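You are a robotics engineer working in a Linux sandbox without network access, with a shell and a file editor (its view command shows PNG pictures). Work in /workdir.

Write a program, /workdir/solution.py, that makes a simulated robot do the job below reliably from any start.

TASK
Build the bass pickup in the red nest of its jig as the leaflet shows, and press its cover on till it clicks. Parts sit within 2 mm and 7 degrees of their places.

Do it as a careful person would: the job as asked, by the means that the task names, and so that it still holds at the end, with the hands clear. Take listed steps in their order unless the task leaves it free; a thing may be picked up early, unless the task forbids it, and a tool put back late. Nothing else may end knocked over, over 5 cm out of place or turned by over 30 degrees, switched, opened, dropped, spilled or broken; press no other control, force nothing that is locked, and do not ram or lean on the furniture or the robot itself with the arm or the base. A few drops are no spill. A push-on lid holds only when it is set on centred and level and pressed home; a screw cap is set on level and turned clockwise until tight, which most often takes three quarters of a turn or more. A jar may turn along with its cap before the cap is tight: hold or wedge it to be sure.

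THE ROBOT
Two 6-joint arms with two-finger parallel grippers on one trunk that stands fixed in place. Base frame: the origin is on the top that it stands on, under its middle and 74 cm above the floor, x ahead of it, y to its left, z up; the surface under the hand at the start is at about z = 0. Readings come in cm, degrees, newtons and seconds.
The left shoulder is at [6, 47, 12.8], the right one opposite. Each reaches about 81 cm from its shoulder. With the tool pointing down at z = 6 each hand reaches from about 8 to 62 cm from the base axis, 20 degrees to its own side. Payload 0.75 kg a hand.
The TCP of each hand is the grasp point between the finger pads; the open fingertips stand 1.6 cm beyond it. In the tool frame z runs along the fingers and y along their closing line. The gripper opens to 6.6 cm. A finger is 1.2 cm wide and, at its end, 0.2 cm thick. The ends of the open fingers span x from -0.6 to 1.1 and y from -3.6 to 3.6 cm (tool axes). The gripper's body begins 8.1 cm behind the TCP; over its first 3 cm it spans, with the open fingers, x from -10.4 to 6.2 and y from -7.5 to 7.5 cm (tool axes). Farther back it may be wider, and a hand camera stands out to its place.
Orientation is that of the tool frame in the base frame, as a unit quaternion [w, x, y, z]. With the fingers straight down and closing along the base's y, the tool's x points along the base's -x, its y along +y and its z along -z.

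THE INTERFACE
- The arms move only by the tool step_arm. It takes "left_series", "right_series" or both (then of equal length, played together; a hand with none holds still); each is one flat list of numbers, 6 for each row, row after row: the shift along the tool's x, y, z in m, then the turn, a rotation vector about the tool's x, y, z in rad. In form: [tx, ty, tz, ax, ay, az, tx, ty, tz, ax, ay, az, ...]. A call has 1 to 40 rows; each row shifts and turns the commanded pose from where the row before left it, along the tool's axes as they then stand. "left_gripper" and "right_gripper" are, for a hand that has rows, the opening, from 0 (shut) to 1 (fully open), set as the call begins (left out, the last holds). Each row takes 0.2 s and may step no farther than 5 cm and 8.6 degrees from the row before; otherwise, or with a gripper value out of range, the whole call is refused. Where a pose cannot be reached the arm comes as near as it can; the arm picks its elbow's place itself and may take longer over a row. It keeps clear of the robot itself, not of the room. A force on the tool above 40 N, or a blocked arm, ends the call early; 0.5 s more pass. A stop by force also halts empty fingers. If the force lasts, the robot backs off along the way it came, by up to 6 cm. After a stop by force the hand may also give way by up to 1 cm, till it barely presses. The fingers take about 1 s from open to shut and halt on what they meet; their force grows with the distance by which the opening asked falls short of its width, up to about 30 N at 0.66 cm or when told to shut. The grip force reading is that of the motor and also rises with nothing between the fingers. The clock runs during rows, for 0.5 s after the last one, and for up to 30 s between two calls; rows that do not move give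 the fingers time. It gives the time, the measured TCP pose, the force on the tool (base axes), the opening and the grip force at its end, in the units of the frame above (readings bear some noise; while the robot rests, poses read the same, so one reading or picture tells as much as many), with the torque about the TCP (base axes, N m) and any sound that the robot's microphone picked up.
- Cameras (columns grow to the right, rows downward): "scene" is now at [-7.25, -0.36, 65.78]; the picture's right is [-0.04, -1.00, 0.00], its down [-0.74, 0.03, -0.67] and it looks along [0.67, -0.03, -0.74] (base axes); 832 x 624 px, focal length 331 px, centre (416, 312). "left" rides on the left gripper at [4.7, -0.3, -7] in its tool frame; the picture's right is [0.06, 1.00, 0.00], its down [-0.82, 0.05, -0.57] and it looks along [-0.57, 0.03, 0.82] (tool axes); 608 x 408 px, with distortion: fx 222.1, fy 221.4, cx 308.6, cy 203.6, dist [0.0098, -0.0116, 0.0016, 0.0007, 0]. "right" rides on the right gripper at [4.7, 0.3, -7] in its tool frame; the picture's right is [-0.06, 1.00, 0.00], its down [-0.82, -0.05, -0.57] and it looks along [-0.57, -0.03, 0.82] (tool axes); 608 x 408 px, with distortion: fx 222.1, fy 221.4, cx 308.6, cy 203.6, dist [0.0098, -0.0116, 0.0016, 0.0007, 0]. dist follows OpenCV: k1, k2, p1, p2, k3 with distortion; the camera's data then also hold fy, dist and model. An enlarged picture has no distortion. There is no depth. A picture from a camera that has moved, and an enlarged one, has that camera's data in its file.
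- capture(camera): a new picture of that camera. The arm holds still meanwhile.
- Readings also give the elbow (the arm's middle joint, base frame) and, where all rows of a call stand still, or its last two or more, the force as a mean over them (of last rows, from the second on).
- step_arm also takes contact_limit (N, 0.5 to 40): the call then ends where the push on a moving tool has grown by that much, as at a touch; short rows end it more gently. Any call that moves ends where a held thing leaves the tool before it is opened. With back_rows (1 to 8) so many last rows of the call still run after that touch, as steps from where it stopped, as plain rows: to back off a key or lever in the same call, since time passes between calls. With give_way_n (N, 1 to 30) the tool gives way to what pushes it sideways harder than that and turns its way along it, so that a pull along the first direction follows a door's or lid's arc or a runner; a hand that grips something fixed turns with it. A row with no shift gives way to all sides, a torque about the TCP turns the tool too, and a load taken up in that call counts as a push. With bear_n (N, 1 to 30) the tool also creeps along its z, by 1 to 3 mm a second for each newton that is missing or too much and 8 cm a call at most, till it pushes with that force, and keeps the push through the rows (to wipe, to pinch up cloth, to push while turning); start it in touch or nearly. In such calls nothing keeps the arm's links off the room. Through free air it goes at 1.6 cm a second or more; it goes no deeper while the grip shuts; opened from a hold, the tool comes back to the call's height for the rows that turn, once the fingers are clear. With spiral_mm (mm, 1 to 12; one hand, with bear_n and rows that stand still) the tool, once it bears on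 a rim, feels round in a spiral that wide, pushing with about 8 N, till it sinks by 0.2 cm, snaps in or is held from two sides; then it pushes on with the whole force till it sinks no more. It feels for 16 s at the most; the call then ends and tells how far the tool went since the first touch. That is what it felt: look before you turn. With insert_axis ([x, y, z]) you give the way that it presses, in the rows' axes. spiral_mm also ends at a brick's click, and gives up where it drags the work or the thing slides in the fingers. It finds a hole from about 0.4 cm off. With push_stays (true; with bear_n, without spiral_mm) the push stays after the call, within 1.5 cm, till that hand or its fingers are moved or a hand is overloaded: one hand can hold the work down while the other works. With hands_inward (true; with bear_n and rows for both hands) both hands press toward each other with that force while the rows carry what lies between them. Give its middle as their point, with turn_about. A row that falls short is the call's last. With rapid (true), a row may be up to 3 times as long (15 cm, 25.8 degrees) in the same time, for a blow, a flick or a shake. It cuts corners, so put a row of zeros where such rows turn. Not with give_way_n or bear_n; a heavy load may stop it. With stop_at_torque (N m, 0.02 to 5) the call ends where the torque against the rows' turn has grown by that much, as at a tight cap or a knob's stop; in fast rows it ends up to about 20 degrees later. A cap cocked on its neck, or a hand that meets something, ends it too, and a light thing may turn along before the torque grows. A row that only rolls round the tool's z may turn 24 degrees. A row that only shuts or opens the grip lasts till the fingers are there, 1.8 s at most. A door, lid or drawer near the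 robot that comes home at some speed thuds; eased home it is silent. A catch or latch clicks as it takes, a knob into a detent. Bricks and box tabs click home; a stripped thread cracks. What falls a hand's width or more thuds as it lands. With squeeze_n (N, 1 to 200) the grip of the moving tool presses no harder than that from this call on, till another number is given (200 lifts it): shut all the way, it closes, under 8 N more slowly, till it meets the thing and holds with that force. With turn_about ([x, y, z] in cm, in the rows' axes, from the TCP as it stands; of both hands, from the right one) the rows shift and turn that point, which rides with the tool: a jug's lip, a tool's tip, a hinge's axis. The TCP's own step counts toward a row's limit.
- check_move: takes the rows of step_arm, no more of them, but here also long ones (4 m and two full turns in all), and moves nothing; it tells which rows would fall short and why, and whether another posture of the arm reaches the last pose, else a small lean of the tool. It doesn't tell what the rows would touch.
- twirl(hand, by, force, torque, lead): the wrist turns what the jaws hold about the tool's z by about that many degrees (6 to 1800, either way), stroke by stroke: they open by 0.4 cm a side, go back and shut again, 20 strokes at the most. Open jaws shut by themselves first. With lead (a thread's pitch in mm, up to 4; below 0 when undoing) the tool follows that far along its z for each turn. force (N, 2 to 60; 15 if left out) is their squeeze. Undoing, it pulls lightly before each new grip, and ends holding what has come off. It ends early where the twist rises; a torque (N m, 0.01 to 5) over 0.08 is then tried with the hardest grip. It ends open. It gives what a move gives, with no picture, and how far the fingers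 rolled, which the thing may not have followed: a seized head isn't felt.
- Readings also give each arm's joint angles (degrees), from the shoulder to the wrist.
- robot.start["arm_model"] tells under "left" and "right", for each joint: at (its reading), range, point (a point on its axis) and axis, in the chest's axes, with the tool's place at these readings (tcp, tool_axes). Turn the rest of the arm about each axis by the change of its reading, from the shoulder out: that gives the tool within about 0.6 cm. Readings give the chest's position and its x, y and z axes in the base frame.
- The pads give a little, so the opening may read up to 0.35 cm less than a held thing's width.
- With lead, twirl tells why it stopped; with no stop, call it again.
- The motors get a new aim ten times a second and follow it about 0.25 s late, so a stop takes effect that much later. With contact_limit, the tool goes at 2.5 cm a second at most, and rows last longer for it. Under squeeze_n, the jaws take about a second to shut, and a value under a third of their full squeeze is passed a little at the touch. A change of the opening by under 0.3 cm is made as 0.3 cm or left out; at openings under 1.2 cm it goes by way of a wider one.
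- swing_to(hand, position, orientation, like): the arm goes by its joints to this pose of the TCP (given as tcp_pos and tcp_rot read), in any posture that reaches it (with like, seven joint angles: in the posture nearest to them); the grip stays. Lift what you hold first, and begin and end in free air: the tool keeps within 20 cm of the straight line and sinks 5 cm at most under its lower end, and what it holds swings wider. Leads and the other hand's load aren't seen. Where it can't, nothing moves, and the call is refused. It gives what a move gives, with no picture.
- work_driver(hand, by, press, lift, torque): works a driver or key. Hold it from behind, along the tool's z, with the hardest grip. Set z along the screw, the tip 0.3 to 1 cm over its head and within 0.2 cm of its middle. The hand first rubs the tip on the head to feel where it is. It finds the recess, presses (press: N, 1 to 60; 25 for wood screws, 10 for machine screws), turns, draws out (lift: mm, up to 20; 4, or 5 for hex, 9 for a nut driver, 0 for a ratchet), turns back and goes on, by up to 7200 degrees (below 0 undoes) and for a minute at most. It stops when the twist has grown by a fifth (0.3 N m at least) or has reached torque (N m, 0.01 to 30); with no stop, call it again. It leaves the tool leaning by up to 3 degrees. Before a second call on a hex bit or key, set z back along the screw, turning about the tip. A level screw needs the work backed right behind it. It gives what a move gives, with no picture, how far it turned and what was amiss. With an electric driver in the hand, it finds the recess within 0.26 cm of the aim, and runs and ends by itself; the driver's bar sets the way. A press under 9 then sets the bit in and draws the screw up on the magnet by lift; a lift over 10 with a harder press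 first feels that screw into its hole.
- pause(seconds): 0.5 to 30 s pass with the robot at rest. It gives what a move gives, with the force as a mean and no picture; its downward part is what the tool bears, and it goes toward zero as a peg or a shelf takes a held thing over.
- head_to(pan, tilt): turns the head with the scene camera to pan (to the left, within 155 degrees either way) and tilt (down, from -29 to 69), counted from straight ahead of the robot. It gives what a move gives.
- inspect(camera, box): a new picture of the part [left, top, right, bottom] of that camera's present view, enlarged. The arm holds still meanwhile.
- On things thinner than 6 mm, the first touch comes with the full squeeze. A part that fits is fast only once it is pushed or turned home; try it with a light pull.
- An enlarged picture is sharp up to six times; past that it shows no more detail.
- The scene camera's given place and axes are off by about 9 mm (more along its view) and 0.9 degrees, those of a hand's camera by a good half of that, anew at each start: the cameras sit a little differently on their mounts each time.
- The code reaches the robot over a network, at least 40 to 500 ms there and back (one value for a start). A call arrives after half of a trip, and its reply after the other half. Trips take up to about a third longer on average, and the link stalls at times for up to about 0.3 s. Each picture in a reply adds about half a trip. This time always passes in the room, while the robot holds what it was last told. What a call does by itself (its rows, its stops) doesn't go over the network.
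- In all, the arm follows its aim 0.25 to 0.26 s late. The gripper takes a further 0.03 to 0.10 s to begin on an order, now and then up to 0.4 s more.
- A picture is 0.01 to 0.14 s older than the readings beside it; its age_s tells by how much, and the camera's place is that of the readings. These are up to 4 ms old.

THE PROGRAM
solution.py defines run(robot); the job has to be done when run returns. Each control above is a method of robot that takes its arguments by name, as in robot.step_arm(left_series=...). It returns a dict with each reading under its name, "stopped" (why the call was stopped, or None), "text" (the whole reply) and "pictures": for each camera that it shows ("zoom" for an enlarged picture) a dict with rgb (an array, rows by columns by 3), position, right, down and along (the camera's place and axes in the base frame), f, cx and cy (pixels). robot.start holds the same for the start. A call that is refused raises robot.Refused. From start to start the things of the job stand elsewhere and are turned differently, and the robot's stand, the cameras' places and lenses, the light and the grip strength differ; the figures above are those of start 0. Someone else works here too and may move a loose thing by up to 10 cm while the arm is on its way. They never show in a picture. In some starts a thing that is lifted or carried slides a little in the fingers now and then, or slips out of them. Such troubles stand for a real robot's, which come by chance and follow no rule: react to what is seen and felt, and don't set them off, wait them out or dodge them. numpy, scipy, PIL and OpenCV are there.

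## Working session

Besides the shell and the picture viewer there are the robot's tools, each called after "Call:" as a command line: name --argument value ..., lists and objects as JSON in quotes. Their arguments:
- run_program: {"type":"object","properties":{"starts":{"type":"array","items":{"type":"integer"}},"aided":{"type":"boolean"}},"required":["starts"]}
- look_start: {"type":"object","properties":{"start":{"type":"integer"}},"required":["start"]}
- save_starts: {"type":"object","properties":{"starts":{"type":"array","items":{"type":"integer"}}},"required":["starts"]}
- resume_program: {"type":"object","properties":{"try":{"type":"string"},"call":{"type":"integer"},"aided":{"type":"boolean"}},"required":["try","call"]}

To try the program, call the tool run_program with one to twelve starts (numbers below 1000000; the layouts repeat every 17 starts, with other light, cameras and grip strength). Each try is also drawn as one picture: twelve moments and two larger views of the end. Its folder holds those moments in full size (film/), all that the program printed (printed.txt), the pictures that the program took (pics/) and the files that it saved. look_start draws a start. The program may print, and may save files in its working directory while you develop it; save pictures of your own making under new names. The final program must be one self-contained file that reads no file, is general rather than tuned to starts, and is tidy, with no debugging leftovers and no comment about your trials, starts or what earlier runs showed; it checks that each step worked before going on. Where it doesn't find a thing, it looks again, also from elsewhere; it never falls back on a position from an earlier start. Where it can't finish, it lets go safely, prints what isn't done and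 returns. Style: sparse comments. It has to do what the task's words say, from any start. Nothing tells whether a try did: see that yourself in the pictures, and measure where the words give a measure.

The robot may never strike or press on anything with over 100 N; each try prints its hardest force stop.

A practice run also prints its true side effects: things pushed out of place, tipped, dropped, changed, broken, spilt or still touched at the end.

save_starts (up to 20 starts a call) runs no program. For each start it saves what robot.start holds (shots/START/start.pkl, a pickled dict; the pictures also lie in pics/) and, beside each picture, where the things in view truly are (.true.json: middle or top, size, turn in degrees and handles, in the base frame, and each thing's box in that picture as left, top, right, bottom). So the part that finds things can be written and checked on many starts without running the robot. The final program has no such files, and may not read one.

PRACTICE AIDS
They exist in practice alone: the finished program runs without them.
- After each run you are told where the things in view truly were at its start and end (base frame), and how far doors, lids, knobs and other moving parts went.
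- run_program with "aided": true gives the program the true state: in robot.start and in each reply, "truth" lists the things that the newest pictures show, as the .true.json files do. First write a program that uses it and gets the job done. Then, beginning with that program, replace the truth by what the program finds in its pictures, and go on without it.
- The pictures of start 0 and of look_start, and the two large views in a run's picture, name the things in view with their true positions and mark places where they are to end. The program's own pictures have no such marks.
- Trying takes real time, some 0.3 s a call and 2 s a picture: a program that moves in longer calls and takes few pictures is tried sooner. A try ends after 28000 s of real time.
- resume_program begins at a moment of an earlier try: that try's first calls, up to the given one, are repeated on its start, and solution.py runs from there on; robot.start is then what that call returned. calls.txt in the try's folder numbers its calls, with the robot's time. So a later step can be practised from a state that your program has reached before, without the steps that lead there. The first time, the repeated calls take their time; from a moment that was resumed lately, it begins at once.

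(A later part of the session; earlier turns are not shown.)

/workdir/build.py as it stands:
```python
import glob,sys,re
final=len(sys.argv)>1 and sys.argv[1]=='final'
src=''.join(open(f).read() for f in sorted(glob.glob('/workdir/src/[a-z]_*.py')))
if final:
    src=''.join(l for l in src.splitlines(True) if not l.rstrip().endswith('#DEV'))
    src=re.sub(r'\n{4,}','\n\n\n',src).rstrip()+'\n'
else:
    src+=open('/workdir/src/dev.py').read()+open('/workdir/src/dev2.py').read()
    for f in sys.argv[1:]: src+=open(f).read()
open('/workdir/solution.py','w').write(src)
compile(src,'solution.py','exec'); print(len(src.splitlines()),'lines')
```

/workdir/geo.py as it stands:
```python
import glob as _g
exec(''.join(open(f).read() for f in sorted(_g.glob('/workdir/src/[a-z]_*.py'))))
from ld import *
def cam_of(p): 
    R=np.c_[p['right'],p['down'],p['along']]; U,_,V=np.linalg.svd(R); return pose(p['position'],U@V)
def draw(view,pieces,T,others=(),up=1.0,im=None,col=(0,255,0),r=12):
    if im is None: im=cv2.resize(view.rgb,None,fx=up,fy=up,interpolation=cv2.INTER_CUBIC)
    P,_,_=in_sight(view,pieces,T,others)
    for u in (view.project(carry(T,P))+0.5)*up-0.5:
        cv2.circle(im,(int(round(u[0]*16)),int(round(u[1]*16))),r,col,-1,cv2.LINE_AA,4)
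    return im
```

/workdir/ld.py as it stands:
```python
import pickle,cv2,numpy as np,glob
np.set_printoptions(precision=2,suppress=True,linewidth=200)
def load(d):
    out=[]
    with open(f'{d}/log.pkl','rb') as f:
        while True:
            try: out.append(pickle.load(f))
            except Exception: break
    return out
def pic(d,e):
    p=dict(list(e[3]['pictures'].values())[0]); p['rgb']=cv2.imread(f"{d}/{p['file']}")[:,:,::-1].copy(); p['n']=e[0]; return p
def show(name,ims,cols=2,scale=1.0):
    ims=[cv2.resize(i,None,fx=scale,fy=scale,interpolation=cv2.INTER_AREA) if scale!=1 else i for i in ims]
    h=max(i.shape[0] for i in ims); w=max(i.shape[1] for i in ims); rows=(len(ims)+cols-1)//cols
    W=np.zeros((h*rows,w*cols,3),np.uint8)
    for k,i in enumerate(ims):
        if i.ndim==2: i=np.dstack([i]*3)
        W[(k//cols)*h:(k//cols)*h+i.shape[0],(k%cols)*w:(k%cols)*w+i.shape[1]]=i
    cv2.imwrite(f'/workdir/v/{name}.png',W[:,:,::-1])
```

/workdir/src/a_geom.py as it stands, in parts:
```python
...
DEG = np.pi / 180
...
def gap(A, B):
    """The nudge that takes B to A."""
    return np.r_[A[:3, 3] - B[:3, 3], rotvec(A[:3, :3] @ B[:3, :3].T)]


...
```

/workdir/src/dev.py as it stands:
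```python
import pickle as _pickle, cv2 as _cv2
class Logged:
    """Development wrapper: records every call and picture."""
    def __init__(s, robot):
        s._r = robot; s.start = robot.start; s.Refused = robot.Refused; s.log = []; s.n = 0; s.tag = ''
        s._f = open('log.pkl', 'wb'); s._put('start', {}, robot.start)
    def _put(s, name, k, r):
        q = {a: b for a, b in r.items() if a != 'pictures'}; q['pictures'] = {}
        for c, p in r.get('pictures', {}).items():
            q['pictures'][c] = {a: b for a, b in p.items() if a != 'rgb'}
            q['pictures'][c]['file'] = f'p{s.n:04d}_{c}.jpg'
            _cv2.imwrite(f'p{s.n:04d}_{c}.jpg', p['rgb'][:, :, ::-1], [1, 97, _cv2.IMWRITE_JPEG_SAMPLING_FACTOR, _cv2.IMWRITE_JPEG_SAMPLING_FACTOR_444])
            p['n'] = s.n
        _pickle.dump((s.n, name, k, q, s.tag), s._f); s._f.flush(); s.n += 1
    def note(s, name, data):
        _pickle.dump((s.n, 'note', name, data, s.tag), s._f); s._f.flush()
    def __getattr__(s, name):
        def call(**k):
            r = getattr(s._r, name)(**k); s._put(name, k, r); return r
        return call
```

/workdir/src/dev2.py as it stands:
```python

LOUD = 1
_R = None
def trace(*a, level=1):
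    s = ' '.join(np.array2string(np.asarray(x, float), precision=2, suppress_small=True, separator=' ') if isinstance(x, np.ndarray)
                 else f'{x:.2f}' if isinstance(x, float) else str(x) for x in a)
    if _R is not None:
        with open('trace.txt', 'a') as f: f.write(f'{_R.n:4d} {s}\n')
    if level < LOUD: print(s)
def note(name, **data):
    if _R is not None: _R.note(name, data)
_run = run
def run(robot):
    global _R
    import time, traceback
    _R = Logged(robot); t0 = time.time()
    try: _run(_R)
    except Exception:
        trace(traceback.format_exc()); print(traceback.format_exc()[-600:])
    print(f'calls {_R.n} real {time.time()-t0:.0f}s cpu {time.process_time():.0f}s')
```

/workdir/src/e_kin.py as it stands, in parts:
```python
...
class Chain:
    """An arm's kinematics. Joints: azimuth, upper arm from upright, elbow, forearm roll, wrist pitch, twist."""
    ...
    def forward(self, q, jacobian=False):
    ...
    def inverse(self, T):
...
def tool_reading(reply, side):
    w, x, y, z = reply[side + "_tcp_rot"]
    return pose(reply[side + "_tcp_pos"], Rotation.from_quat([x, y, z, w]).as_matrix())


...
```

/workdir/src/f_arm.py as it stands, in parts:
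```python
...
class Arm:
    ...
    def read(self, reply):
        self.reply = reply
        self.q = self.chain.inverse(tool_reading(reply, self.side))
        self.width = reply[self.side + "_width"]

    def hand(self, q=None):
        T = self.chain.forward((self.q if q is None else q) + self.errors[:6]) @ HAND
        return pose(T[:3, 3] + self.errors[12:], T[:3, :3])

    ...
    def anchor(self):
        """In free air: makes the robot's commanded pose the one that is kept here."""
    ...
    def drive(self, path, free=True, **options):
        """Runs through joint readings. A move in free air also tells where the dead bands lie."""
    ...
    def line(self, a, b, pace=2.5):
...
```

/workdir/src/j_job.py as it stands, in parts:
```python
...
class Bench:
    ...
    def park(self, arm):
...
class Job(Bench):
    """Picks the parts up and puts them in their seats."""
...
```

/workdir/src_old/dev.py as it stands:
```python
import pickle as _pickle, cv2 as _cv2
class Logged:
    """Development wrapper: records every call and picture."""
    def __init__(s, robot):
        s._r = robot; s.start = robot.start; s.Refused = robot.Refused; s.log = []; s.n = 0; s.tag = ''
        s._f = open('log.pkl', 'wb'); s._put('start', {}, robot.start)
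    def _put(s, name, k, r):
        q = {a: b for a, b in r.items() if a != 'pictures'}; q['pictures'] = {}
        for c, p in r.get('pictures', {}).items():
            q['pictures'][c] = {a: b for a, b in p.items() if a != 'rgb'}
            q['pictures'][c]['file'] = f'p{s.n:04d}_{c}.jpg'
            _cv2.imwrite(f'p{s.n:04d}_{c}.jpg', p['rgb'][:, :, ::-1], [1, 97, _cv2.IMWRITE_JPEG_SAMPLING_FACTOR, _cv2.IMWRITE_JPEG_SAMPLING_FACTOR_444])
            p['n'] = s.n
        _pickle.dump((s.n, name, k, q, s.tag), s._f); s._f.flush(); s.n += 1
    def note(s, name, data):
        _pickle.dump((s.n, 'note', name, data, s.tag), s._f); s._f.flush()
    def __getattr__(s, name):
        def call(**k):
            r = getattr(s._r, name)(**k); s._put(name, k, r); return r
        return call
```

```bash
cd /workdir && cat > d1.py <<'EOF'
import sys
from ld import *
L=load(sys.argv[1]); a,b=int(sys.argv[2]),int(sys.argv[3]); D=np.degrees
f=lambda v:' '.join(f'{x:5.2f}' if abs(x)>.004 else '    .' for x in v)
for e in L:
    if e[1]=='note' and e[2]=='drive' and a<=e[0]<=b:
        d=e[3]; print(e[0],d['side'][0],d['n'],int(d['free']),'want',f(np.clip(D(d['goal']-d['start']),-9,9)),'| err',f(D(d['end']-d['goal'])),'| lead-end',f(D(d['lead']-d['end'])),'| band',f(D(d['band'][1:3].ravel())))
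EOF
python3 d1.py runs/009_start0 476 528; python3 d1.py runs/009_start0 125 156
```

```text
476 r 1 1 want     . -0.93 -0.55  0.04  1.44 -0.31 | err  0.01  0.13  0.27  0.04 -0.05 -0.10 | lead-end -0.03 -2.82 -0.27     .  0.11 -0.21 | band -0.28  1.14  0.35  0.17
477 r 31 1 want  2.20  9.00 -9.00  9.00 -9.00  9.00 | err  0.09  0.46 -1.09 -0.46  0.93  0.33 | lead-end -0.03 -1.27  1.34  0.28 -1.22 -0.58 | band -0.38  1.17  0.22  0.24
479 r 1 1 want -0.07  0.63  0.71  0.40 -1.38 -0.38 | err -0.04 -0.16 -0.23 -0.13  0.08  0.13 | lead-end -0.11 -1.12  1.10  0.34 -0.82 -0.63 | band -0.79  1.13  0.76  0.32
481 r 1 1 want     .  0.47     .  0.31     . -0.39 | err  0.00  0.47 -0.65 -0.16  0.47 -0.02 | lead-end -0.07 -1.61  1.30  0.44 -0.99 -0.53 | band -0.66  1.14  0.86  0.34
482 r 1 1 want     . -0.22     .  0.09  0.15 -0.26 | err  0.01  0.17  0.38     . -0.30 -0.07 | lead-end -0.08 -3.92  0.58  0.34 -0.36 -0.48 | band -1.03  1.10  1.17  0.14
483 r 1 1 want     . -0.35     .     .     .     . | err -0.01 -0.33 -0.07 -0.04  0.18 -0.11 | lead-end -0.06 -3.58  0.88  0.28 -0.84 -0.21 | band -1.12  1.18  1.01  0.12
484 r 1 1 want     .  0.29     .     .     .  0.17 | err  0.01 -0.20  0.31 -0.17 -0.54  0.15 | lead-end -0.08 -1.15  0.49  0.41 -0.21 -0.26 | band -0.88  1.14  1.01  0.12
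485 r 1 1 want     .  0.13     .  0.23  0.17     . | err -0.03 -0.29 -0.39 -0.04  0.20 -0.02 | lead-end -0.03 -0.88  1.04  0.42 -0.69 -0.35 | band -0.75  1.19  0.87  0.12
486 r 1 1 want     .  0.48     .  0.13  0.12 -0.26 | err -0.01  0.26  0.55  0.14 -0.49 -0.38 | lead-end -0.06 -1.17  0.28  0.25 -0.06 -0.16 | band -0.52  1.23  1.04  0.12
487 r 1 1 want     . -0.48     .     .     .     . | err  0.05 -0.25  0.83 -0.14 -0.66 -0.04 | lead-end -0.12 -3.30 -0.20  0.43  0.17 -0.24 | band -0.73  1.21  0.84  0.12
488 r 1 1 want     . -0.18     .     .     .  0.53 | err -0.01  0.29  0.10 -0.04 -0.19 -0.00 | lead-end -0.06 -3.61  0.32  0.39 -0.13 -0.13 | band -0.57  1.14  0.63  0.12
489 r 1 0 want     .  0.33     .  0.08 -0.15  0.20 | err  0.01  0.03 -0.30 -0.09  0.40  0.18 | lead-end -0.08 -1.26  0.72  0.48 -0.74 -0.31 | band -0.79  1.17  0.63  0.12
490 r 1 0 want     .  0.33     .     . -0.26 -0.12 | err -0.05 -0.28 -0.15  0.16  0.25 -0.20 | lead-end -0.02 -0.96  0.57  0.18 -0.59 -0.22 | band -0.79  1.17  0.63  0.12
491 r 1 0 want     .  0.31     .     . -0.11  0.15 | err  0.04  0.39 -0.96 -0.18  0.62  0.54 | lead-end -0.11 -1.63  1.38  0.52 -0.95 -0.68 | band -0.79  1.17  0.63  0.12
492 r 1 0 want     .  0.30     .     .     . -0.35 | err -0.05 -0.32 -1.25 -0.06  1.10 -0.01 | lead-end -0.02 -0.93  1.67  0.40 -1.35 -0.42 | band -0.79  1.17  0.63  0.12
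493 r 1 0 want     .  0.29     .  0.12  0.20  0.23 | err -0.01 -0.06 -0.67  0.03  0.55 -0.16 | lead-end -0.06 -1.18  1.09  0.36 -0.72  0.03 | band -0.79  1.17  0.63  0.12
494 r 1 1 want  0.08 -1.62  3.04 -0.12 -2.20 -0.06 | err -0.05  0.21 -0.14 -0.07  0.16  0.18 | lead-end  0.03 -3.79  0.68  0.36 -0.49 -0.61 | band -0.79  1.17  0.63  0.12
496 r 1 1 want     . -0.10     .  0.14     . -0.19 | err  0.01  0.03 -0.42  0.06  0.32  0.02 | lead-end -0.04 -3.81  0.90  0.35 -0.63 -0.53 | band -0.97  1.19  0.70  0.13
497 r 1 1 want     .  0.17     . -0.12     .     . | err  0.02 -0.15 -0.10 -0.02  0.10  0.08 | lead-end -0.06 -1.27  0.80  0.32 -0.55 -0.43 | band -1.00  1.19  0.91  0.12
498 r 1 1 want     .  0.18     .     .     . -0.25 | err  0.01 -0.06 -0.02 -0.01 -0.01 -0.25 | lead-end -0.05 -1.22  0.72  0.36 -0.45 -0.27 | band -0.91  1.25  0.91  0.12
499 r 1 1 want     .  0.08     . -0.08     .  0.42 | err  0.01  0.50  0.60 -0.01 -0.38  0.13 | lead-end -0.04 -1.73  0.10  0.32 -0.07 -0.27 | band -0.87  1.25  0.91  0.12
500 r 1 1 want     . -0.84     .     .     .  0.08 | err -0.01 -0.04 -0.07  0.25  0.05 -0.25 | lead-end -0.02 -4.02  0.51  0.10 -0.34  0.06 | band -1.23  1.22  0.64  0.12
501 r 1 1 want     .  0.07     . -0.20     .     . | err -0.01 -0.04  0.33  0.04 -0.16 -0.14 | lead-end -0.03 -1.57  0.10  0.19 -0.13 -0.12 | band -1.21  1.21  0.64  0.12
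502 r 1 1 want     . -0.18     .     .     .     . | err  0.01 -0.15  0.05  0.05  0.03 -0.04 | lead-end -0.04 -3.86  0.21  0.22 -0.23 -0.15 | band -1.18  1.22  0.46  0.12
503 r 1 1 want     .  0.21     .     . -0.18     . | err  0.01 -0.13 -0.22 -0.05  0.23 -0.04 | lead-end -0.05 -1.38  0.47  0.32 -0.52 -0.16 | band -1.08  1.19  0.46  0.12
504 r 1 0 want     .  0.29     . -0.07     .     . | err -0.01 -0.20 -0.05  0.02  0.09 -0.07 | lead-end -0.03 -1.20  0.44  0.20 -0.39 -0.12 | band -1.00  1.21  0.60  0.12
505 r 1 0 want     .  0.32     .     . -0.17  0.09 | err -0.08 -0.21  0.67  0.09 -0.47 -0.15 | lead-end  0.04 -1.19 -0.28  0.18  0.08  0.10 | band -1.00  1.21  0.60  0.12
506 r 1 0 want     .  0.35     .  0.23 -0.25 -0.14 | err  0.03 -0.31 -0.06 -0.15  0.01  0.03 | lead-end -0.06 -1.09  0.45  0.47 -0.41 -0.36 | band -1.00  1.21  0.60  0.12
507 r 1 0 want     .  0.31     .     .     .     . | err -0.01 -0.40 -0.24 -0.06  0.13 -0.09 | lead-end -0.03 -1.00  0.63  0.33 -0.42 -0.10 | band -1.00  1.21  0.60  0.12
508 r 1 1 want -0.01 -0.04 -0.23  0.11  0.58  0.26 | err -0.02  0.01 -0.29  0.03  0.15 -0.22 | lead-end -0.07 -3.83  0.56  0.29 -0.35  0.16 | band -1.00  1.21  0.60  0.12
510 r 1 1 want     .  0.25     .     .     .     . | err  0.02 -0.28 -0.27 -0.04  0.31  0.04 | lead-end -0.05 -1.12  0.76  0.31 -0.66 -0.18 | band -1.00  1.21  0.69  0.12
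511 r 1 1 want     .  0.35     .     .     . -0.29 | err -0.01  0.37 -0.43  0.01  0.50 -0.03 | lead-end -0.01 -1.51  1.02  0.26 -0.96 -0.27 | band -0.79  1.27  0.81  0.12
512 r 1 1 want     . -0.16     .     . -0.17 -0.12 | err -0.01 -0.03  0.40  0.01 -0.25 -0.07 | lead-end -0.01 -3.90  0.35  0.25 -0.44 -0.21 | band -1.08  1.24  0.97  0.12
513 r 1 1 want     . -0.20     .     .     .  0.14 | err -0.01 -0.03 -0.37 -0.24  0.07  0.42 | lead-end -0.01 -3.87  0.95  0.51 -0.61 -0.38 | band -1.06  1.23  0.79  0.12
514 r 1 1 want     .  0.26     .  0.31  0.15 -0.47 | err  0.02 -0.13  0.45  0.28 -0.30 -0.08 | lead-end -0.04 -1.29  0.26  0.11 -0.15 -0.24 | band -1.03  1.23  0.93  0.12
515 r 1 1 want     . -0.13     . -0.30     .     . | err  0.02 -0.03 -0.01 -0.13  0.04  0.05 | lead-end -0.04 -3.79  0.55  0.36 -0.47 -0.25 | band -0.95  1.26  0.75  0.12
516 r 1 1 want     .     .     .  0.07     .     . | err     . -0.06  0.17 -0.06 -0.11 -0.03 | lead-end -0.03 -2.48  0.37  0.41 -0.33 -0.16 | band -0.93  1.25  0.75  0.12
517 r 1 1 want     .     .     .     . -0.10  0.42 | err  0.01  0.11 -0.09     . -0.33 -0.23 | lead-end -0.03 -2.65  0.54  0.32 -0.22  0.14 | band -0.93  1.25  0.66  0.12
518 r 1 0 want     .  0.27     .     .  0.25  0.27 | err -0.04 -0.43 -0.60 -0.12  0.55  0.28 | lead-end  0.02 -2.09  1.05  0.44 -0.79 -0.29 | band -1.91  1.01  0.66  0.12
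519 r 1 0 want     .  0.30     .  0.23  0.10 -0.18 | err -0.06 -0.51 -0.04  0.05  0.20  0.06 | lead-end  0.04 -2.00  0.49  0.32 -0.45 -0.33 | band -1.91  1.01  0.66  0.12
520 r 1 1 want  0.08 -0.13  1.49 -0.02 -1.39 -0.30 | err -0.08 -0.78 -0.38     .  0.38  0.12 | lead-end  0.11 -3.75  0.94  0.27 -0.79 -0.38 | band -1.91  1.01  0.66  0.12
522 r 1 1 want     .  1.28     .  0.15  0.14 -0.73 | err     . -0.77 -0.17  0.10  0.08  0.07 | lead-end  0.04 -1.27  0.77  0.27 -0.43 -0.38 | band -1.31  0.88  0.81  0.14
523 r 1 1 want     .  0.88     . -0.09     . -0.25 | err     . -0.02  0.62  0.11 -0.42 -0.12 | lead-end  0.03 -1.30  0.11  0.14 -0.07 -0.20 | band -0.75  1.04  0.94  0.12
524 r 1 1 want     . -0.33     . -0.07     .     . | err  0.01  0.32 -0.44 -0.08  0.48  0.02 | lead-end  0.03 -3.70  0.92  0.27 -0.79 -0.17 | band -0.73  1.04  0.68  0.12
525 r 1 1 want     . -0.07     .     . -0.18  0.11 | err     . -0.22  0.40 -0.01 -0.24  0.30 | lead-end  0.04 -3.49  0.26  0.28 -0.33 -0.33 | band -0.95  1.15  0.87  0.12
526 r 1 1 want     .     .     .  0.07     . -0.41 | err  0.00  0.21 -0.54 -0.02  0.39  0.01 | lead-end  0.03 -2.62  1.05  0.34 -0.81 -0.35 | band -0.80  1.12  0.72  0.12
527 r 1 0 want     .  0.32     .     . -0.16  1.04 | err     . -0.49  0.31  0.09 -0.18 -0.22 | lead-end  0.04 -1.99  0.38  0.19 -0.45  0.07 | band -1.61  0.74  0.90  0.12
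528 r 1 0 want     .  0.29     . -0.10     .  0.20 | err -0.03 -0.19 -0.29  0.21  0.17 -0.19 | lead-end  0.07 -2.29  0.99  0.01 -0.71  0.05 | band -1.61  0.74  0.90  0.12
125 l 1 1 want     . -0.85 -0.63 -0.01  1.48  0.01 | err -0.01  0.12  0.36  0.12 -0.08 -0.06 | lead-end -0.06 -2.26 -0.86  0.02  0.50  0.13 | band  0.08  0.92 -0.11  0.20
126 l 11 1 want -9.00 -9.00  9.00 -0.13 -2.86  9.00 | err  0.01 -0.08  0.02 -0.08 -0.18  0.01 | lead-end -0.15 -0.08 -0.21  0.06 -0.03 -0.14 | band     .  0.96 -0.29  0.30
128 l 1 1 want  0.09  0.65  1.07  0.07 -1.39  0.43 | err -0.05  0.19 -0.18  0.15  0.01 -0.03 | lead-end  0.05 -0.24 -0.02  0.06 -0.09  0.14 | band  0.09  0.98 -0.31  0.29
130 l 1 1 want     .     .     .     .  0.18     . | err  0.08  0.06 -0.05 -0.08  0.37  0.12 | lead-end -0.13 -1.24 -0.37  0.14  0.18 -0.14 | band -0.06  0.96 -0.23  0.31
131 l 1 1 want     .     .     . -0.08 -0.32     . | err -0.03  0.02 -0.08  0.08  0.38 -0.02 | lead-end -0.08 -1.20 -0.34 -0.08 -0.52  0.01 | band -0.06  0.96 -0.23  0.31
132 l 1 1 want     .     .     .     . -0.26     . | err -0.01 -0.03     .  0.08 -0.27 -0.21 | lead-end -0.09 -1.15 -0.42 -0.04 -0.02  0.20 | band -0.06  0.96 -0.23  0.31
133 l 1 1 want     .     .     . -0.08  0.29  0.13 | err -0.06 -0.09  0.08  0.06 -0.16 -0.19 | lead-end -0.04 -1.09 -0.49 -0.12  0.46  0.38 | band -0.06  0.96 -0.23  0.31
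134 l 1 1 want     .  0.09     .  0.07     .     . | err  0.04  0.11  0.03  0.06 -0.22 -0.11 | lead-end -0.09 -0.11 -0.44  0.04  0.31  0.26 | band  0.56  0.56 -0.23  0.31
135 l 1 1 want     . -0.18     . -0.14  0.23  0.24 | err -0.01  0.15  0.05 -0.02 -0.04 -0.16 | lead-end -0.05 -1.29 -0.46 -0.07  0.47  0.45 | band  0.50  0.52 -0.23  0.31
136 l 1 1 want     . -0.21     .     .     .  0.13 | err -0.05  0.25 -0.04  0.13  0.01 -0.00 | lead-end     . -1.52 -0.37 -0.13  0.19  0.34 | band  0.40  0.55 -0.23  0.31
137 l 1 1 want     . -0.19     .     .     .     . | err     .  0.17 -0.01     .  0.03     . | lead-end -0.05 -1.67 -0.40 -0.05  0.18  0.19 | band  0.20  0.58 -0.23  0.31
138 l 1 0 want     .  0.47     .     . -0.31 -0.09 | err     . -0.28 -0.02 -0.13  0.13  0.16 | lead-end -0.06 -0.18 -0.39  0.08 -0.16 -0.11 | band  0.07  0.59 -0.23  0.31
139 l 1 0 want     .  0.37     .  0.14 -0.14 -0.14 | err  0.02 -0.20 -0.01 -0.14 -0.03  0.16 | lead-end -0.07 -0.26 -0.40  0.15 -0.01 -0.11 | band  0.07  0.59 -0.23  0.31
140 l 1 0 want     .  0.21     .  0.11     . -0.10 | err  0.00 -0.24  0.11 -0.09 -0.20  0.09 | lead-end -0.06 -0.23 -0.52  0.11  0.40 -0.05 | band  0.07  0.59 -0.23  0.31
141 l 1 0 want     .  0.18     .  0.09     .     . | err  0.04 -0.17  0.02 -0.22 -0.05  0.10 | lead-end -0.09 -0.29 -0.43  0.23  0.26  0.09 | band  0.07  0.59 -0.23  0.31
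142 l 1 1 want -0.06 -0.77  0.16  0.25  0.28 -0.26 | err  0.02  0.29  0.33 -0.12 -0.27  0.16 | lead-end -0.13 -1.92 -0.44  0.14  0.72 -0.12 | band  0.07  0.59 -0.23  0.31
144 l 1 1 want     . -0.33     .     . -0.24     . | err  0.02  0.19 -0.09 -0.05 -0.11  0.04 | lead-end -0.08 -2.08 -0.51  0.03  0.16  0.11 | band -0.16  0.61 -0.42  0.28
145 l 1 1 want     . -0.14     .     .  0.24     . | err     . -0.02 -0.12     .  0.04     . | lead-end -0.06 -2.03 -0.48 -0.02  0.56  0.14 | band -0.31  0.63 -0.42  0.28
146 l 1 1 want     .  0.21     .     .     .     . | err -0.03 -0.26  0.03     .  0.02 -0.19 | lead-end -0.03 -0.53 -0.64 -0.02  0.33  0.34 | band -0.29  0.63 -0.42  0.28
147 l 1 1 want     .  0.18     .  0.13     .     . | err  0.03 -0.17 -0.06 -0.14  0.16  0.04 | lead-end -0.10 -0.34 -0.55  0.20  0.18  0.21 | band -0.12  0.72 -0.42  0.28
148 l 1 1 want     .  0.12     .  0.08     .     . | err -0.03 -0.09 -0.04  0.06  0.03  0.06 | lead-end -0.03 -0.26 -0.56  0.06  0.19  0.18 | band  0.02  0.75 -0.42  0.28
149 l 1 1 want     .  0.14     .     .     .     . | err  0.00 -0.20  0.09  0.02 -0.15  0.16 | lead-end -0.07 -0.08 -0.69     .  0.37  0.09 | band  0.09  0.75 -0.42  0.28
150 l 1 1 want     .  0.18     .     .     . -0.17 | err  0.01 -0.13 -0.07 -0.05  0.37  0.21 | lead-end -0.08  0.04 -0.53  0.07 -0.02 -0.16 | band  0.26  0.77 -0.42  0.28
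151 l 1 1 want     .  0.13     .     . -0.23 -0.20 | err -0.01  0.10  0.02 -0.01  0.09  0.19 | lead-end -0.05 -0.09 -0.62  0.03 -0.03 -0.22 | band  0.36  0.78 -0.42  0.28
152 l 1 0 want     .  0.48     .     . -0.41 -0.24 | err -0.02 -0.03 -0.15 -0.02  0.22 -0.17 | lead-end -0.05 -0.05 -0.45  0.04 -0.19  0.08 | band  0.28  0.77 -0.42  0.28
153 l 1 0 want     .  0.21     .  0.10     .  0.10 | err -0.02 -0.04  0.02 -0.12 -0.07 -0.11 | lead-end -0.05 -0.03 -0.62  0.22  0.24  0.31 | band  0.28  0.77 -0.42  0.28
154 l 1 0 want     .     .     .  0.16     .  0.14 | err  0.04 -0.05  0.05 -0.14 -0.12  0.14 | lead-end -0.11 -0.80 -0.65  0.24  0.29  0.05 | band  0.28  0.77 -0.42  0.28
155 l 1 0 want     .  0.07     .     .     .     . | err -0.07  0.12 -0.09  0.11  0.02 -0.12 | lead-end     . -0.19 -0.51 -0.10  0.14  0.17 | band  0.28  0.77 -0.42  0.28
```

```bash
cd /workdir && cat > d2.py <<'EOF'
import sys
from geo import *
L=[e for e in load(sys.argv[1]) if e[1]!='note']; D=np.degrees
st=L[0][3]; K={h:Chain(st['arm_model'][h],st['chest position']) for h in ('left','right')}
last={h:tool_reading(st,h) for h in K}
n=0
for e in L[1:]:
    if 'left_tcp_pos' not in e[3]: continue
    for h in K:
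        T=tool_reading(e[3],h); dq=D(K[h].inverse(T)-K[h].inverse(last[h]))
        rows=e[2].get(h+'_series')
        if rows is not None and np.abs(rows).max()<1e-7: print(e[0],h,'HOLD',dq,gap(T,last[h])*[10,10,10,57,57,57])
        elif rows is None and e[1]=='step_arm' and n<12 and e[0]>24: n+=1; print(e[0],h,'idle',dq)
        last[h]=T
print(L[200][3]['text']); print(L[200][2])
EOF
python3 d2.py runs/009_start0; sed -n 100,104p runs/009_start0/calls.txt | cut -c1-300
```

```text
26 right idle [ 0.01  0.02 -0.01  0.   -0.01  0.01]
28 right idle [ 0.04  0.01  0.01  0.   -0.03  0.04]
30 right idle [0. 0. 0. 0. 0. 0.]
32 right idle [ 0.01  0.02  0.01 -0.   -0.03  0.01]
33 left idle [-0.19 -0.09 -0.01  0.21 -0.04 -0.07]
35 left idle [-0.02 -0.04  0.01 -0.01 -0.08 -0.02]
37 left idle [-0.01 -0.1   0.02 -0.01 -0.03 -0.01]
39 left idle [ 0.    0.   -0.04  0.    0.04  0.  ]
41 left idle [-0.13 -0.12 -0.02  0.1   0.02 -0.13]
43 left idle [ 0.    0.   -0.02  0.    0.02  0.  ]
45 left idle [ 0.12 -0.08  0.03 -0.13 -0.04  0.23]
46 right idle [-0.1   0.09  0.12  0.07  0.05 -0.22]
time: 406.8
left_tcp_pos: [18.65, 22.36, 2.11]
left_tcp_rot: [-0.003, -0.11, 0.994, -0.001]
left_ft_force: [-0.4, 0.8, -2.8]
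left_ft_torque: [-0.13, -0.07, 0.0]
left_width: 3.31
left_grasp_force: 0.1
left_joint angles: [62.5, 0.1, 0.0, 133.5, 0.6, 46.4, 74.7]
left_elbow: [8.8, 41.71, 42.81]
right_tcp_pos: [22.76, -48.89, 23.91]
right_tcp_rot: [0.022, -0.008, 0.999, 0.038]
right_ft_force: [-0.1, 0.7, 0.0]
right_ft_torque: [-0.03, -0.05, -0.01]
right_width: 1.2
right_grasp_force: 0.1
right_joint angles: [-12.0, -37.5, 0.0, 120.6, 4.8, 95.3, -12.5]
right_elbow: [-7.2, -44.21, 40.2]
left joints allow a turn about the tool's z of: [250.0, -100.0]
chest position: [-0.0, 0.0, 12.8]
chest axes: [[1.0, 0.0, 0.0], [0.0, 1.0, 0.0], [0.0, 0.0, 1.0]]
head pan, tilt: [0.1, 59.9]
{'left_series': [-0.0001412518589059721, -0.0010376168504269642, -0.0032455621643276925, 0.01102203162642306, -0.0013569263407751501, 0.0001337677938543281, -0.00036306915858958975, 0.0005815194451396832, -0.0004467209798131559, -0.0015530193317011302, 0.0003677186546599842, -0.001783002628118824, 0.0, 0.0, 0.0, 0.0, 0.0, 0.0, 0.0, 0.0, 0.0, 0.0, 0.0, 0.0, 0.0004303621189412925, 0.0007027253280191433, 0.00344956980730597, -0.009451207314163228, 0.002503476739871155, 0.0008507925177391287]}
100 208.5 s inspect
101 210.4 s step_arm
102 212.2 s step_arm
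103 214.0 s step_arm
104 215.6 s step_arm
```

```bash
cd /workdir && cat > src/e5.py <<'EOF'
def _run(robot):
    job=Job(robot); a,b=job.arms
    job.park(b); a.anchor()
    q=np.array([-50,55,20,0,105,0])*DEG
    H=a.hand(q); print(H[:3,3])
    a.drive(a.line(a.q,q,4.5))
    def rec(tag,r):
        a.read(r); note('x',tag=tag,q=a.q.copy(),cmd=a.chain.inverse(a.command),F=np.r_[r['left_ft_force'],r['left_ft_torque']],t=r['time'])
    for i in range(20): rec('one',robot.step_arm(left_series=[0.0]*6))
    for i in range(12): rec('eight',robot.step_arm(left_series=[0.0]*48))
    for i in range(10): rec('pause',robot.pause(seconds=1))
    x,y,z,w=Rotation.from_matrix(a.command[:3,:3]).as_quat().tolist()
    for i in range(15): rec('swing',robot.swing_to(hand='left',position=a.command[:3,3].tolist(),orientation=[w,x,y,z],like=a.reply['left_joint angles']))
    for i in range(12): rec('other',robot.step_arm(right_series=[0.0]*6))
    for i in range(12): rec('limit',robot.step_arm(left_series=[0.0]*6,contact_limit=30))
    for i in range(20): rec('tiny',robot.step_arm(left_series=[0.0,0,1e-5*(-1)**i,0,0,0]))
    print(robot.check_move(left_series=[0,0,0.01,0,0,0,-0.3,0,0,0,0,0]))
EOF
python3 build.py src/e5.py
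```

```text
1718 lines
```

Call:
run_program --starts '[0]' --aided true

```text
start 0: the program ran to its end; ended at 139 s after 106 calls; force stops 0; side effects: none; picture: runs/010_start0/film.png
truly, at the start (base frame, cm): pickup base plate middle [20.1, 5.5, 1.0], turned -66.0 degrees; bar magnet middle [35.1, -3.9, 0.5], turned -31.0 degrees; maple spacer middle [45.7, 18.6, 0.5], turned 144.0 degrees; wound coil middle [18.3, 22.3, 0.6], turned -168.0 degrees; maple spacer middle [16.4, -20.3, 0.5], turned 75.0 degrees; wound coil middle [34.4, 35.3, 0.6], turned -112.0 degrees; pole piece middle [47.1, 5.1, 1.1], turned -54.0 degrees; pole piece middle [20.9, -21.3, 1.1], turned 67.0 degrees; pole piece middle [38.4, -10.5, 1.1], turned -39.0 degrees; pole piece middle [29.1, -15.8, 1.1], turned -160.0 degrees; pole piece middle [35.7, 25.6, 1.1], turned -94.0 degrees; pole piece middle [62.0, -4.6, 1.1], turned 9.0 degrees; pole piece middle [44.7, 12.5, 1.1], turned -43.0 degrees; pole piece middle [19.8, 14.4, 1.1], turned 159.0 degrees; pickup cover middle [45.4, -4.9, 1.2], turned -103.0 degrees; leaflet middle [61.7, 21.7, 13.3], turned -92.0 degrees
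truly, at the end (base frame, cm): pickup base plate middle [20.1, 5.5, 1.0], turned -66.0 degrees; bar magnet middle [35.1, -3.9, 0.5], turned -31.0 degrees; maple spacer middle [45.7, 18.6, 0.5], turned 144.0 degrees; wound coil middle [18.3, 22.3, 0.6], turned -168.0 degrees; maple spacer middle [16.4, -20.3, 0.5], turned 75.0 degrees; wound coil middle [34.4, 35.3, 0.6], turned -112.0 degrees; pole piece middle [47.1, 5.1, 1.1], turned -54.0 degrees; pole piece middle [20.9, -21.3, 1.1], turned 67.0 degrees; pole piece middle [38.4, -10.5, 1.1], turned -39.0 degrees; pole piece middle [29.1, -15.8, 1.1], turned -160.0 degrees; pole piece middle [35.7, 25.6, 1.1], turned -94.0 degrees; pole piece middle [62.0, -4.6, 1.1], turned 9.0 degrees; pole piece middle [44.7, 12.5, 1.1], turned -43.0 degrees; pole piece middle [19.8, 14.4, 1.1], turned 159.0 degrees; pickup cover middle [45.4, -4.9, 1.2], turned -103.0 degrees; leaflet middle [61.7, 21.7, 13.3], turned -92.0 degrees
0.50889115  5.873905   16.52940489]
{'stopped': None, 'text': 'left hand would fall short: row 2 (row 2: the arm is stretched; short by 28.6 cm and 0.0 degrees; no clear posture reaches the last pose from here)', 'left hand would fall short': 'row 2 (row 2: the arm is stretched; short by 28.6 cm and 0.0 degrees; no clear posture reaches the last pose from here)', 'truth': [{'name': 'pickup base plate', 'centre': [20.1, 5.5, 1.0], 'size': [9.5, 5.3, 1.9], 'yaw': -66.0, 'tilt': 0, 'foot_top_z': [0.0, 1.9]}, {'name': 'bar magnet', 'centre': [35.1, -3.9, 0.5], 'size': [6.6, 1.2, 0.9], 'yaw': -31.0, 'tilt': 0, 'foot_top_z': [0.0, 0.9]}, {'name': 'maple spacer', 'centre': [45.7, 18.6, 0.5], 'size': [6.0, 0.5, 0.9], 'yaw': 144.0, 'tilt': 0, 'foot_top_z': [0.0, 0.9]}, {'name': 'wound coil', 'centre': [18.3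, 22.3, 0.6], 'size': [8.8, 2.3, 1.2], 'yaw': -168.0, 'tilt': 0, 'foot_top_z': [0.0, 1.2]}, {'name': 'maple spacer', 'centre': [16.4, -20.3, 0.5], 'size': [6.0, 0.5, 0.9], 'yaw': 75.0, 'tilt': 0, 'foot_top_z': [0.0, 0.9]}, {'name': 'wound coil', 'centre': [34.4, 35.3, 0.6], 'size': [8.8, 2.3, 1.2], 'yaw': -112.0, 'tilt': 0, 'foot_top_z': [0.0, 1.2]}, {'name': 'pole piece', 'centre': [47.1, 5.1, 1.1], 'size': [1.0, 0.9, 2.1], 'yaw': -54.0, 'tilt': 0, 'foot_top_z': [0.0, 2.1]}, {'name': 'pole piece', 'centre': [20.9, -21.3, 1.1], 'size': [1.0, 0.9, 2.1], 'yaw': 67.0, 'tilt': 0, 'foot_top_z': [0.0, 2.1]}, {'name': 'pole piece', 'centre': [38.4, -10.5, 1.1], 'size': [1.0, 0.9, 2.1], 'yaw': -39.0, 'tilt': 0, 'foot_top_z': [0.0, 2.1]}, {'name': 'pole piece', 'centre': [29.1, -15.8, 1.1], 'size': [1.0, 0.9, 2.1], 'yaw': -160.0, 'tilt': 0, 'foot_top_z': [0.0, 2.1]}, {'name': 'pole piece', 'centre': [35.7, 25.6, 1.1], 'size': [1.0, 0.9, 2.1], 'yaw': -94.0, 'tilt': 0, 'foot_top_z': [0.0, 2.1]}, {'name': 'pole piece', 'centre': [62.0, -4.6, 1.1], 'size': [1.0, 0.9, 2.1], 'yaw': 9.0, 'tilt': 0, 'foot_top_z': [0.0, 2.1]}, {'name': 'pole piece', 'centre': [44.7, 12.5, 1.1], 'size': [1.0, 0.9, 2.1], 'yaw': -43.0, 'tilt': 0, 'foot_top_z': [0.0, 2.1]}, {'name': 'pole piece', 'centre': [19.8, 14.4, 1.1], 'size': [1.0, 0.9, 2.1], 'yaw': 159.0, 'tilt': 0, 'foot_top_z': [0.0, 2.1]}, {'name': 'pickup cover', 'centre': [45.4, -4.9, 1.2], 'size': [9.5, 5.3, 2.3], 'yaw': -103.0, 'tilt': 0, 'foot_top_z': [0.0, 2.3]}, {'name': 'leaflet', 'centre': [61.7, 21.7, 13.3], 'size': [42.0, 19.3, 26.5], 'yaw': -92.0, 'tilt': 0, 'foot_top_z': [0.0, 26.5]}], 'pictures': {}}
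calls 107 real 71s cpu 1s
```

```bash
cd /workdir && cat > d3.py <<'EOF'
import sys
from geo import *
L=load(sys.argv[1]); D=np.degrees; st=L[0][3]; K=Chain(st['arm_model']['left'],st['chest position'])
f=lambda v:' '.join(f'{x:5.2f}' for x in v)
for e in L:
    if e[1]=='note' and e[2]=='x':
        d=e[3]; T=K.forward(d['q']); C=K.forward(d['cmd']); print(d['tag'][:5].ljust(5),f(D(d['q']-d['cmd'])),'|',f(gap(T,C)[:3]*10),'|',' '.join(f'{x:4.1f}' for x in d['F'][:3]))
EOF
python3 d3.py runs/010_start0
```

```text
one   -0.03  1.62  0.47 -0.15 -0.08 -0.01 |  0.02 -1.26 -17.63 |  6.8 -8.2  3.3
one   -0.02  1.58  0.55 -0.15 -0.11 -0.01 |  0.02 -1.16 -17.63 |  5.6 -7.2  4.1
one   -0.02  1.58  0.55 -0.15 -0.11 -0.01 |  0.02 -1.16 -17.63 |  5.8 -5.5  2.9
one   -0.02  1.58  0.55 -0.15 -0.11 -0.01 |  0.02 -1.16 -17.63 |  4.8 -6.0  2.3
one   -0.02  1.58  0.55 -0.15 -0.11 -0.01 |  0.02 -1.16 -17.63 |  3.2 -5.5  2.9
one   -0.02  1.59  0.50 -0.15 -0.08 -0.01 |  0.02 -1.16 -17.53 |  4.6 -5.2  2.3
one   -0.03  1.52  0.64 -0.15 -0.15 -0.01 | -0.08 -1.06 -17.53 |  5.1 -4.4  1.8
one   -0.03  1.52  0.64 -0.15 -0.15 -0.01 | -0.08 -1.06 -17.53 |  3.9 -4.6  2.4
one   -0.04  1.34  0.94 -0.10 -0.38 -0.01 | -0.08 -1.06 -17.43 |  4.0 -5.4  1.8
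one   -0.08  1.43  0.78  0.01 -0.26 -0.03 | -0.08 -1.06 -17.43 |  3.7 -4.4  2.3
one   -0.08  1.44  0.74  0.01 -0.22 -0.03 | -0.08 -1.06 -17.33 |  3.6 -4.3  1.5
one   -0.08  1.46  0.69  0.01 -0.19 -0.03 | -0.08 -1.06 -17.23 |  3.4 -3.9  1.5
one   -0.08  1.46  0.69  0.01 -0.19 -0.03 | -0.08 -1.06 -17.23 |  3.1 -3.3  1.3
one   -0.08  1.47  0.65  0.01 -0.16 -0.03 | -0.08 -1.06 -17.13 |  3.2 -3.3  0.9
one   -0.08  1.47  0.65  0.01 -0.16 -0.03 | -0.08 -1.06 -17.13 |  3.6 -2.5  1.1
one   -0.08  1.48  0.60  0.01 -0.13 -0.03 | -0.08 -1.06 -17.03 |  1.6 -2.8  0.3
one   -0.08  1.48  0.60  0.01 -0.13 -0.03 | -0.08 -1.06 -17.03 |  2.7 -3.1  0.9
one   -0.08  1.48  0.60  0.01 -0.13 -0.03 | -0.08 -1.06 -17.03 |  2.9 -2.7  0.5
one   -0.08  1.50  0.56  0.01 -0.10 -0.03 | -0.08 -1.06 -16.93 |  1.6 -3.4  1.3
one   -0.06  1.24  1.02 -0.05 -0.46 -0.02 | -0.08 -1.06 -16.83 |  2.2 -1.9  0.1
eight -0.06  1.25  0.98 -0.05 -0.42 -0.02 | -0.08 -1.06 -16.73 |  0.7 -2.8  0.6
eight -0.05  1.27  0.90 -0.05 -0.37 -0.00 |  0.02 -0.96 -16.53 |  0.9 -1.4  0.9
eight -0.05  1.31  0.77 -0.05 -0.27 -0.00 |  0.02 -0.96 -16.23 |  1.6 -2.1  0.5
eight -0.05  1.32  0.72 -0.05 -0.24 -0.00 |  0.02 -0.96 -16.13 |  2.2 -1.6 -0.2
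eight -0.06  1.16  0.98 -0.00 -0.44 -0.01 |  0.02 -0.96 -15.93 |  1.9 -1.4  0.9
eight -0.06  1.18  0.93 -0.00 -0.41 -0.01 |  0.02 -0.96 -15.83 |  0.0 -0.5  1.3
eight -0.06  1.19  0.89 -0.00 -0.38 -0.01 |  0.02 -0.96 -15.73 |  0.6 -1.4  0.4
eight -0.04  1.23  0.80 -0.00 -0.33  0.01 |  0.22 -0.86 -15.63 |  1.2 -1.5  0.6
eight -0.04  1.26  0.71 -0.00 -0.26  0.01 |  0.22 -0.86 -15.43 |  0.5 -1.1 -0.1
eight -0.04  1.27  0.66 -0.00 -0.23  0.01 |  0.22 -0.86 -15.33 |  1.0 -0.4 -0.9
eight -0.06  1.10  0.96  0.05 -0.47  0.01 |  0.22 -0.86 -15.23 |  1.6 -1.2 -0.7
eight -0.06  1.11  0.92  0.05 -0.43  0.01 |  0.22 -0.86 -15.13 |  0.7 -0.5 -0.5
pause -0.07  1.01  1.11  0.05 -0.52 -0.00 |  0.02 -0.76 -15.13 |  0.6 -1.2  1.1
pause -0.07  1.01  1.11  0.05 -0.52 -0.00 |  0.02 -0.76 -15.13 |  0.5 -0.6 -0.5
pause -0.07  1.02  1.07  0.05 -0.49 -0.00 |  0.02 -0.76 -15.03 |  0.7 -0.9 -0.1
pause -0.07  1.03  1.02  0.05 -0.46 -0.00 |  0.02 -0.76 -14.93 |  0.1 -1.2  0.2
pause -0.06  1.00  1.10  0.05 -0.50  0.01 |  0.02 -0.66 -14.93 |  0.8 -1.5  0.1
pause -0.06  1.01  1.05  0.05 -0.46  0.01 |  0.02 -0.66 -14.83 |  1.1 -0.7 -0.2
pause -0.06  1.01  1.05  0.05 -0.46  0.01 |  0.02 -0.66 -14.83 |  0.5 -0.2  0.1
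pause -0.06  1.02  1.01  0.05 -0.43  0.01 |  0.02 -0.66 -14.73 |  0.3 -0.6  0.1
pause -0.06  1.02  1.01  0.05 -0.43  0.01 |  0.02 -0.66 -14.73 |  0.4 -1.0 -0.2
pause -0.06  1.04  0.96  0.05 -0.40  0.01 |  0.02 -0.66 -14.63 |  0.4 -0.4  0.0
swing -0.06  1.04  0.96  0.05 -0.40  0.01 |  0.02 -0.66 -14.63 |  0.4 -0.3  0.9
swing -0.06  1.04  0.96  0.05 -0.40  0.01 |  0.02 -0.66 -14.63 |  0.2 -0.6 -0.1
swing -0.08  1.11  0.79  0.05 -0.30 -0.02 | -0.08 -0.86 -14.43 |  1.3 -0.9  0.3
swing -0.08  1.11  0.79  0.05 -0.30 -0.02 | -0.08 -0.86 -14.43 |  0.5  0.0  0.4
swing -0.06  0.84  1.29 -0.01 -0.68 -0.01 | -0.08 -0.86 -14.43 |  0.7 -0.9  0.2
swing -0.06  0.84  1.29 -0.01 -0.68 -0.01 | -0.08 -0.86 -14.43 |  0.9 -1.6  0.2
swing -0.06  0.85  1.25 -0.01 -0.65 -0.01 | -0.08 -0.86 -14.33 |  1.0  0.2  0.2
swing -0.06  0.85  1.25 -0.01 -0.65 -0.01 | -0.08 -0.86 -14.33 |  0.9 -0.4  0.1
swing -0.06  0.85  1.25 -0.01 -0.65 -0.01 | -0.08 -0.86 -14.33 |  0.1 -1.6  0.5
swing -0.06  0.85  1.25 -0.01 -0.65 -0.01 | -0.08 -0.86 -14.33 |  0.9  0.1  0.0
swing -0.06  0.85  1.25 -0.01 -0.65 -0.01 | -0.08 -0.86 -14.33 | -0.1 -1.2  0.1
swing -0.06  0.86  1.20 -0.01 -0.62 -0.01 | -0.08 -0.86 -14.23 | -0.1 -0.7 -1.0
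swing -0.06  0.86  1.20 -0.01 -0.62 -0.01 | -0.08 -0.86 -14.23 |  0.9 -0.5 -0.2
swing -0.06  0.86  1.20 -0.01 -0.62 -0.01 | -0.08 -0.86 -14.23 |  0.0  0.4 -0.2
swing -0.06  0.86  1.20 -0.01 -0.62 -0.16 | -0.08 -0.86 -14.23 | -2.0  2.4 -0.9
other -0.06  0.88  1.16 -0.01 -0.59 -0.16 | -0.08 -0.86 -14.13 | -1.7  1.0 -0.7
other -0.05  0.92  1.05 -0.01 -0.53 -0.15 |  0.02 -0.86 -14.03 | -2.7  1.8 -0.5
other -0.05  0.92  1.05 -0.01 -0.53 -0.15 |  0.02 -0.86 -14.03 | -0.6  0.8 -1.0
other -0.05  0.94  1.01 -0.01 -0.50 -0.15 |  0.02 -0.86 -13.93 | -1.8  1.0 -0.4
other -0.05  0.94  1.01 -0.01 -0.50 -0.15 |  0.02 -0.86 -13.93 | -1.9  1.6 -0.4
other -0.05  0.94  1.01 -0.01 -0.50 -0.15 |  0.02 -0.86 -13.93 |  0.0  0.0 -0.3
other -0.04  1.00  0.89 -0.01 -0.44 -0.14 |  0.22 -0.86 -13.93 | -0.2  1.2 -0.2
other -0.03  1.04  0.83 -0.01 -0.42 -0.13 |  0.32 -0.86 -13.93 | -1.6  0.6 -0.7
other -0.03  1.04  0.83 -0.01 -0.42 -0.13 |  0.32 -0.86 -13.93 |  0.1  0.9 -0.2
other -0.03  1.04  0.83 -0.01 -0.42 -0.13 |  0.32 -0.86 -13.93 | -0.1  0.4  0.0
other -0.03  1.05  0.78 -0.01 -0.38 -0.13 |  0.32 -0.86 -13.83 |  0.2  0.5 -0.8
other -0.03  1.05  0.78 -0.01 -0.38 -0.13 |  0.32 -0.86 -13.83 | -0.2  0.7 -0.4
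limit -0.03  1.05  0.78 -0.01 -0.38 -0.13 |  0.32 -0.86 -13.83 |  0.1  0.5 -0.6
limit -0.03  1.05  0.78 -0.01 -0.38 -0.13 |  0.32 -0.86 -13.83 | -0.1  1.2 -1.1
limit -0.03  1.05  0.78 -0.01 -0.38 -0.13 |  0.32 -0.86 -13.83 | -0.1  0.7  0.6
limit -0.03  1.05  0.78 -0.01 -0.38 -0.13 |  0.32 -0.86 -13.83 | -0.5  0.1 -0.1
limit -0.03  1.05  0.78 -0.01 -0.38 -0.13 |  0.32 -0.86 -13.83 |  1.0  0.2 -0.3
limit -0.03  1.05  0.78 -0.01 -0.38 -0.13 |  0.32 -0.86 -13.83 |  1.2  0.0 -1.0
limit -0.03  1.05  0.78 -0.01 -0.38 -0.13 |  0.32 -0.86 -13.83 |  0.6  0.1  0.0
limit -0.03  1.06  0.73 -0.01 -0.35 -0.13 |  0.32 -0.86 -13.73 |  0.8 -0.2 -0.5
limit -0.02  1.10  0.67 -0.01 -0.32 -0.12 |  0.42 -0.86 -13.73 | -0.3 -0.1 -0.1
limit -0.02  1.10  0.67 -0.01 -0.32 -0.12 |  0.42 -0.86 -13.73 | -0.7  0.9  0.1
limit -0.02  1.10  0.67 -0.01 -0.32 -0.12 |  0.42 -0.86 -13.73 |  0.4  0.5 -0.3
limit -0.02  1.10  0.67 -0.01 -0.32 -0.12 |  0.42 -0.86 -13.73 | -0.1  0.5 -0.2
tiny  -0.02  1.10  0.67 -0.01 -0.32 -0.12 |  0.42 -0.86 -13.73 | -0.4  1.3  0.0
tiny  -0.02  1.10  0.67 -0.01 -0.32 -0.12 |  0.42 -0.86 -13.73 | -0.3  0.2 -0.5
tiny  -0.02  1.10  0.67 -0.01 -0.32 -0.12 |  0.42 -0.86 -13.73 | -0.7  0.1 -0.9
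tiny  -0.02  1.10  0.67 -0.01 -0.32 -0.12 |  0.42 -0.86 -13.73 |  0.4  0.4 -0.1
tiny  -0.02  1.06  0.75 -0.01 -0.36 -0.11 |  0.42 -0.76 -13.73 | -0.1 -0.7  0.2
tiny  -0.02  1.06  0.75 -0.01 -0.36 -0.11 |  0.42 -0.76 -13.73 |  0.3  0.4 -0.5
tiny  -0.02  1.06  0.75 -0.01 -0.36 -0.11 |  0.42 -0.76 -13.73 | -0.7 -1.4  0.2
tiny  -0.02  1.06  0.75 -0.01 -0.36 -0.11 |  0.42 -0.76 -13.73 | -0.7  0.3 -0.6
tiny  -0.02  1.06  0.75 -0.01 -0.36 -0.11 |  0.42 -0.76 -13.73 | -0.6  0.1  0.1
tiny  -0.02  1.06  0.75 -0.01 -0.36 -0.11 |  0.42 -0.76 -13.73 |  0.8  0.9 -0.6
tiny  -0.02  1.06  0.75 -0.01 -0.36 -0.11 |  0.42 -0.76 -13.73 | -0.1  0.1  0.5
tiny  -0.02  1.06  0.75 -0.01 -0.36 -0.11 |  0.42 -0.76 -13.73 | -0.5  0.8  0.8
tiny  -0.02  1.06  0.75 -0.01 -0.36 -0.11 |  0.42 -0.76 -13.73 | -0.4 -0.7 -0.1
tiny  -0.02  1.06  0.75 -0.01 -0.36 -0.11 |  0.42 -0.76 -13.73 |  0.3  0.5 -0.4
tiny  -0.02  1.06  0.75 -0.01 -0.36 -0.11 |  0.42 -0.76 -13.73 |  0.5 -0.4  0.0
tiny  -0.02  1.06  0.75 -0.01 -0.36 -0.11 |  0.42 -0.76 -13.73 | -0.7  0.2  0.3
tiny  -0.02  1.06  0.75 -0.01 -0.36 -0.11 |  0.42 -0.76 -13.73 |  0.4 -0.3 -0.6
tiny  -0.02  1.06  0.75 -0.01 -0.36 -0.11 |  0.42 -0.76 -13.73 | -0.6 -0.5 -0.6
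tiny  -0.02  1.06  0.75 -0.01 -0.36 -0.11 |  0.42 -0.76 -13.73 | -0.2 -0.2 -0.2
tiny  -0.02  1.06  0.75 -0.01 -0.36 -0.11 |  0.42 -0.76 -13.73 | -0.4  0.6 -0.8
```

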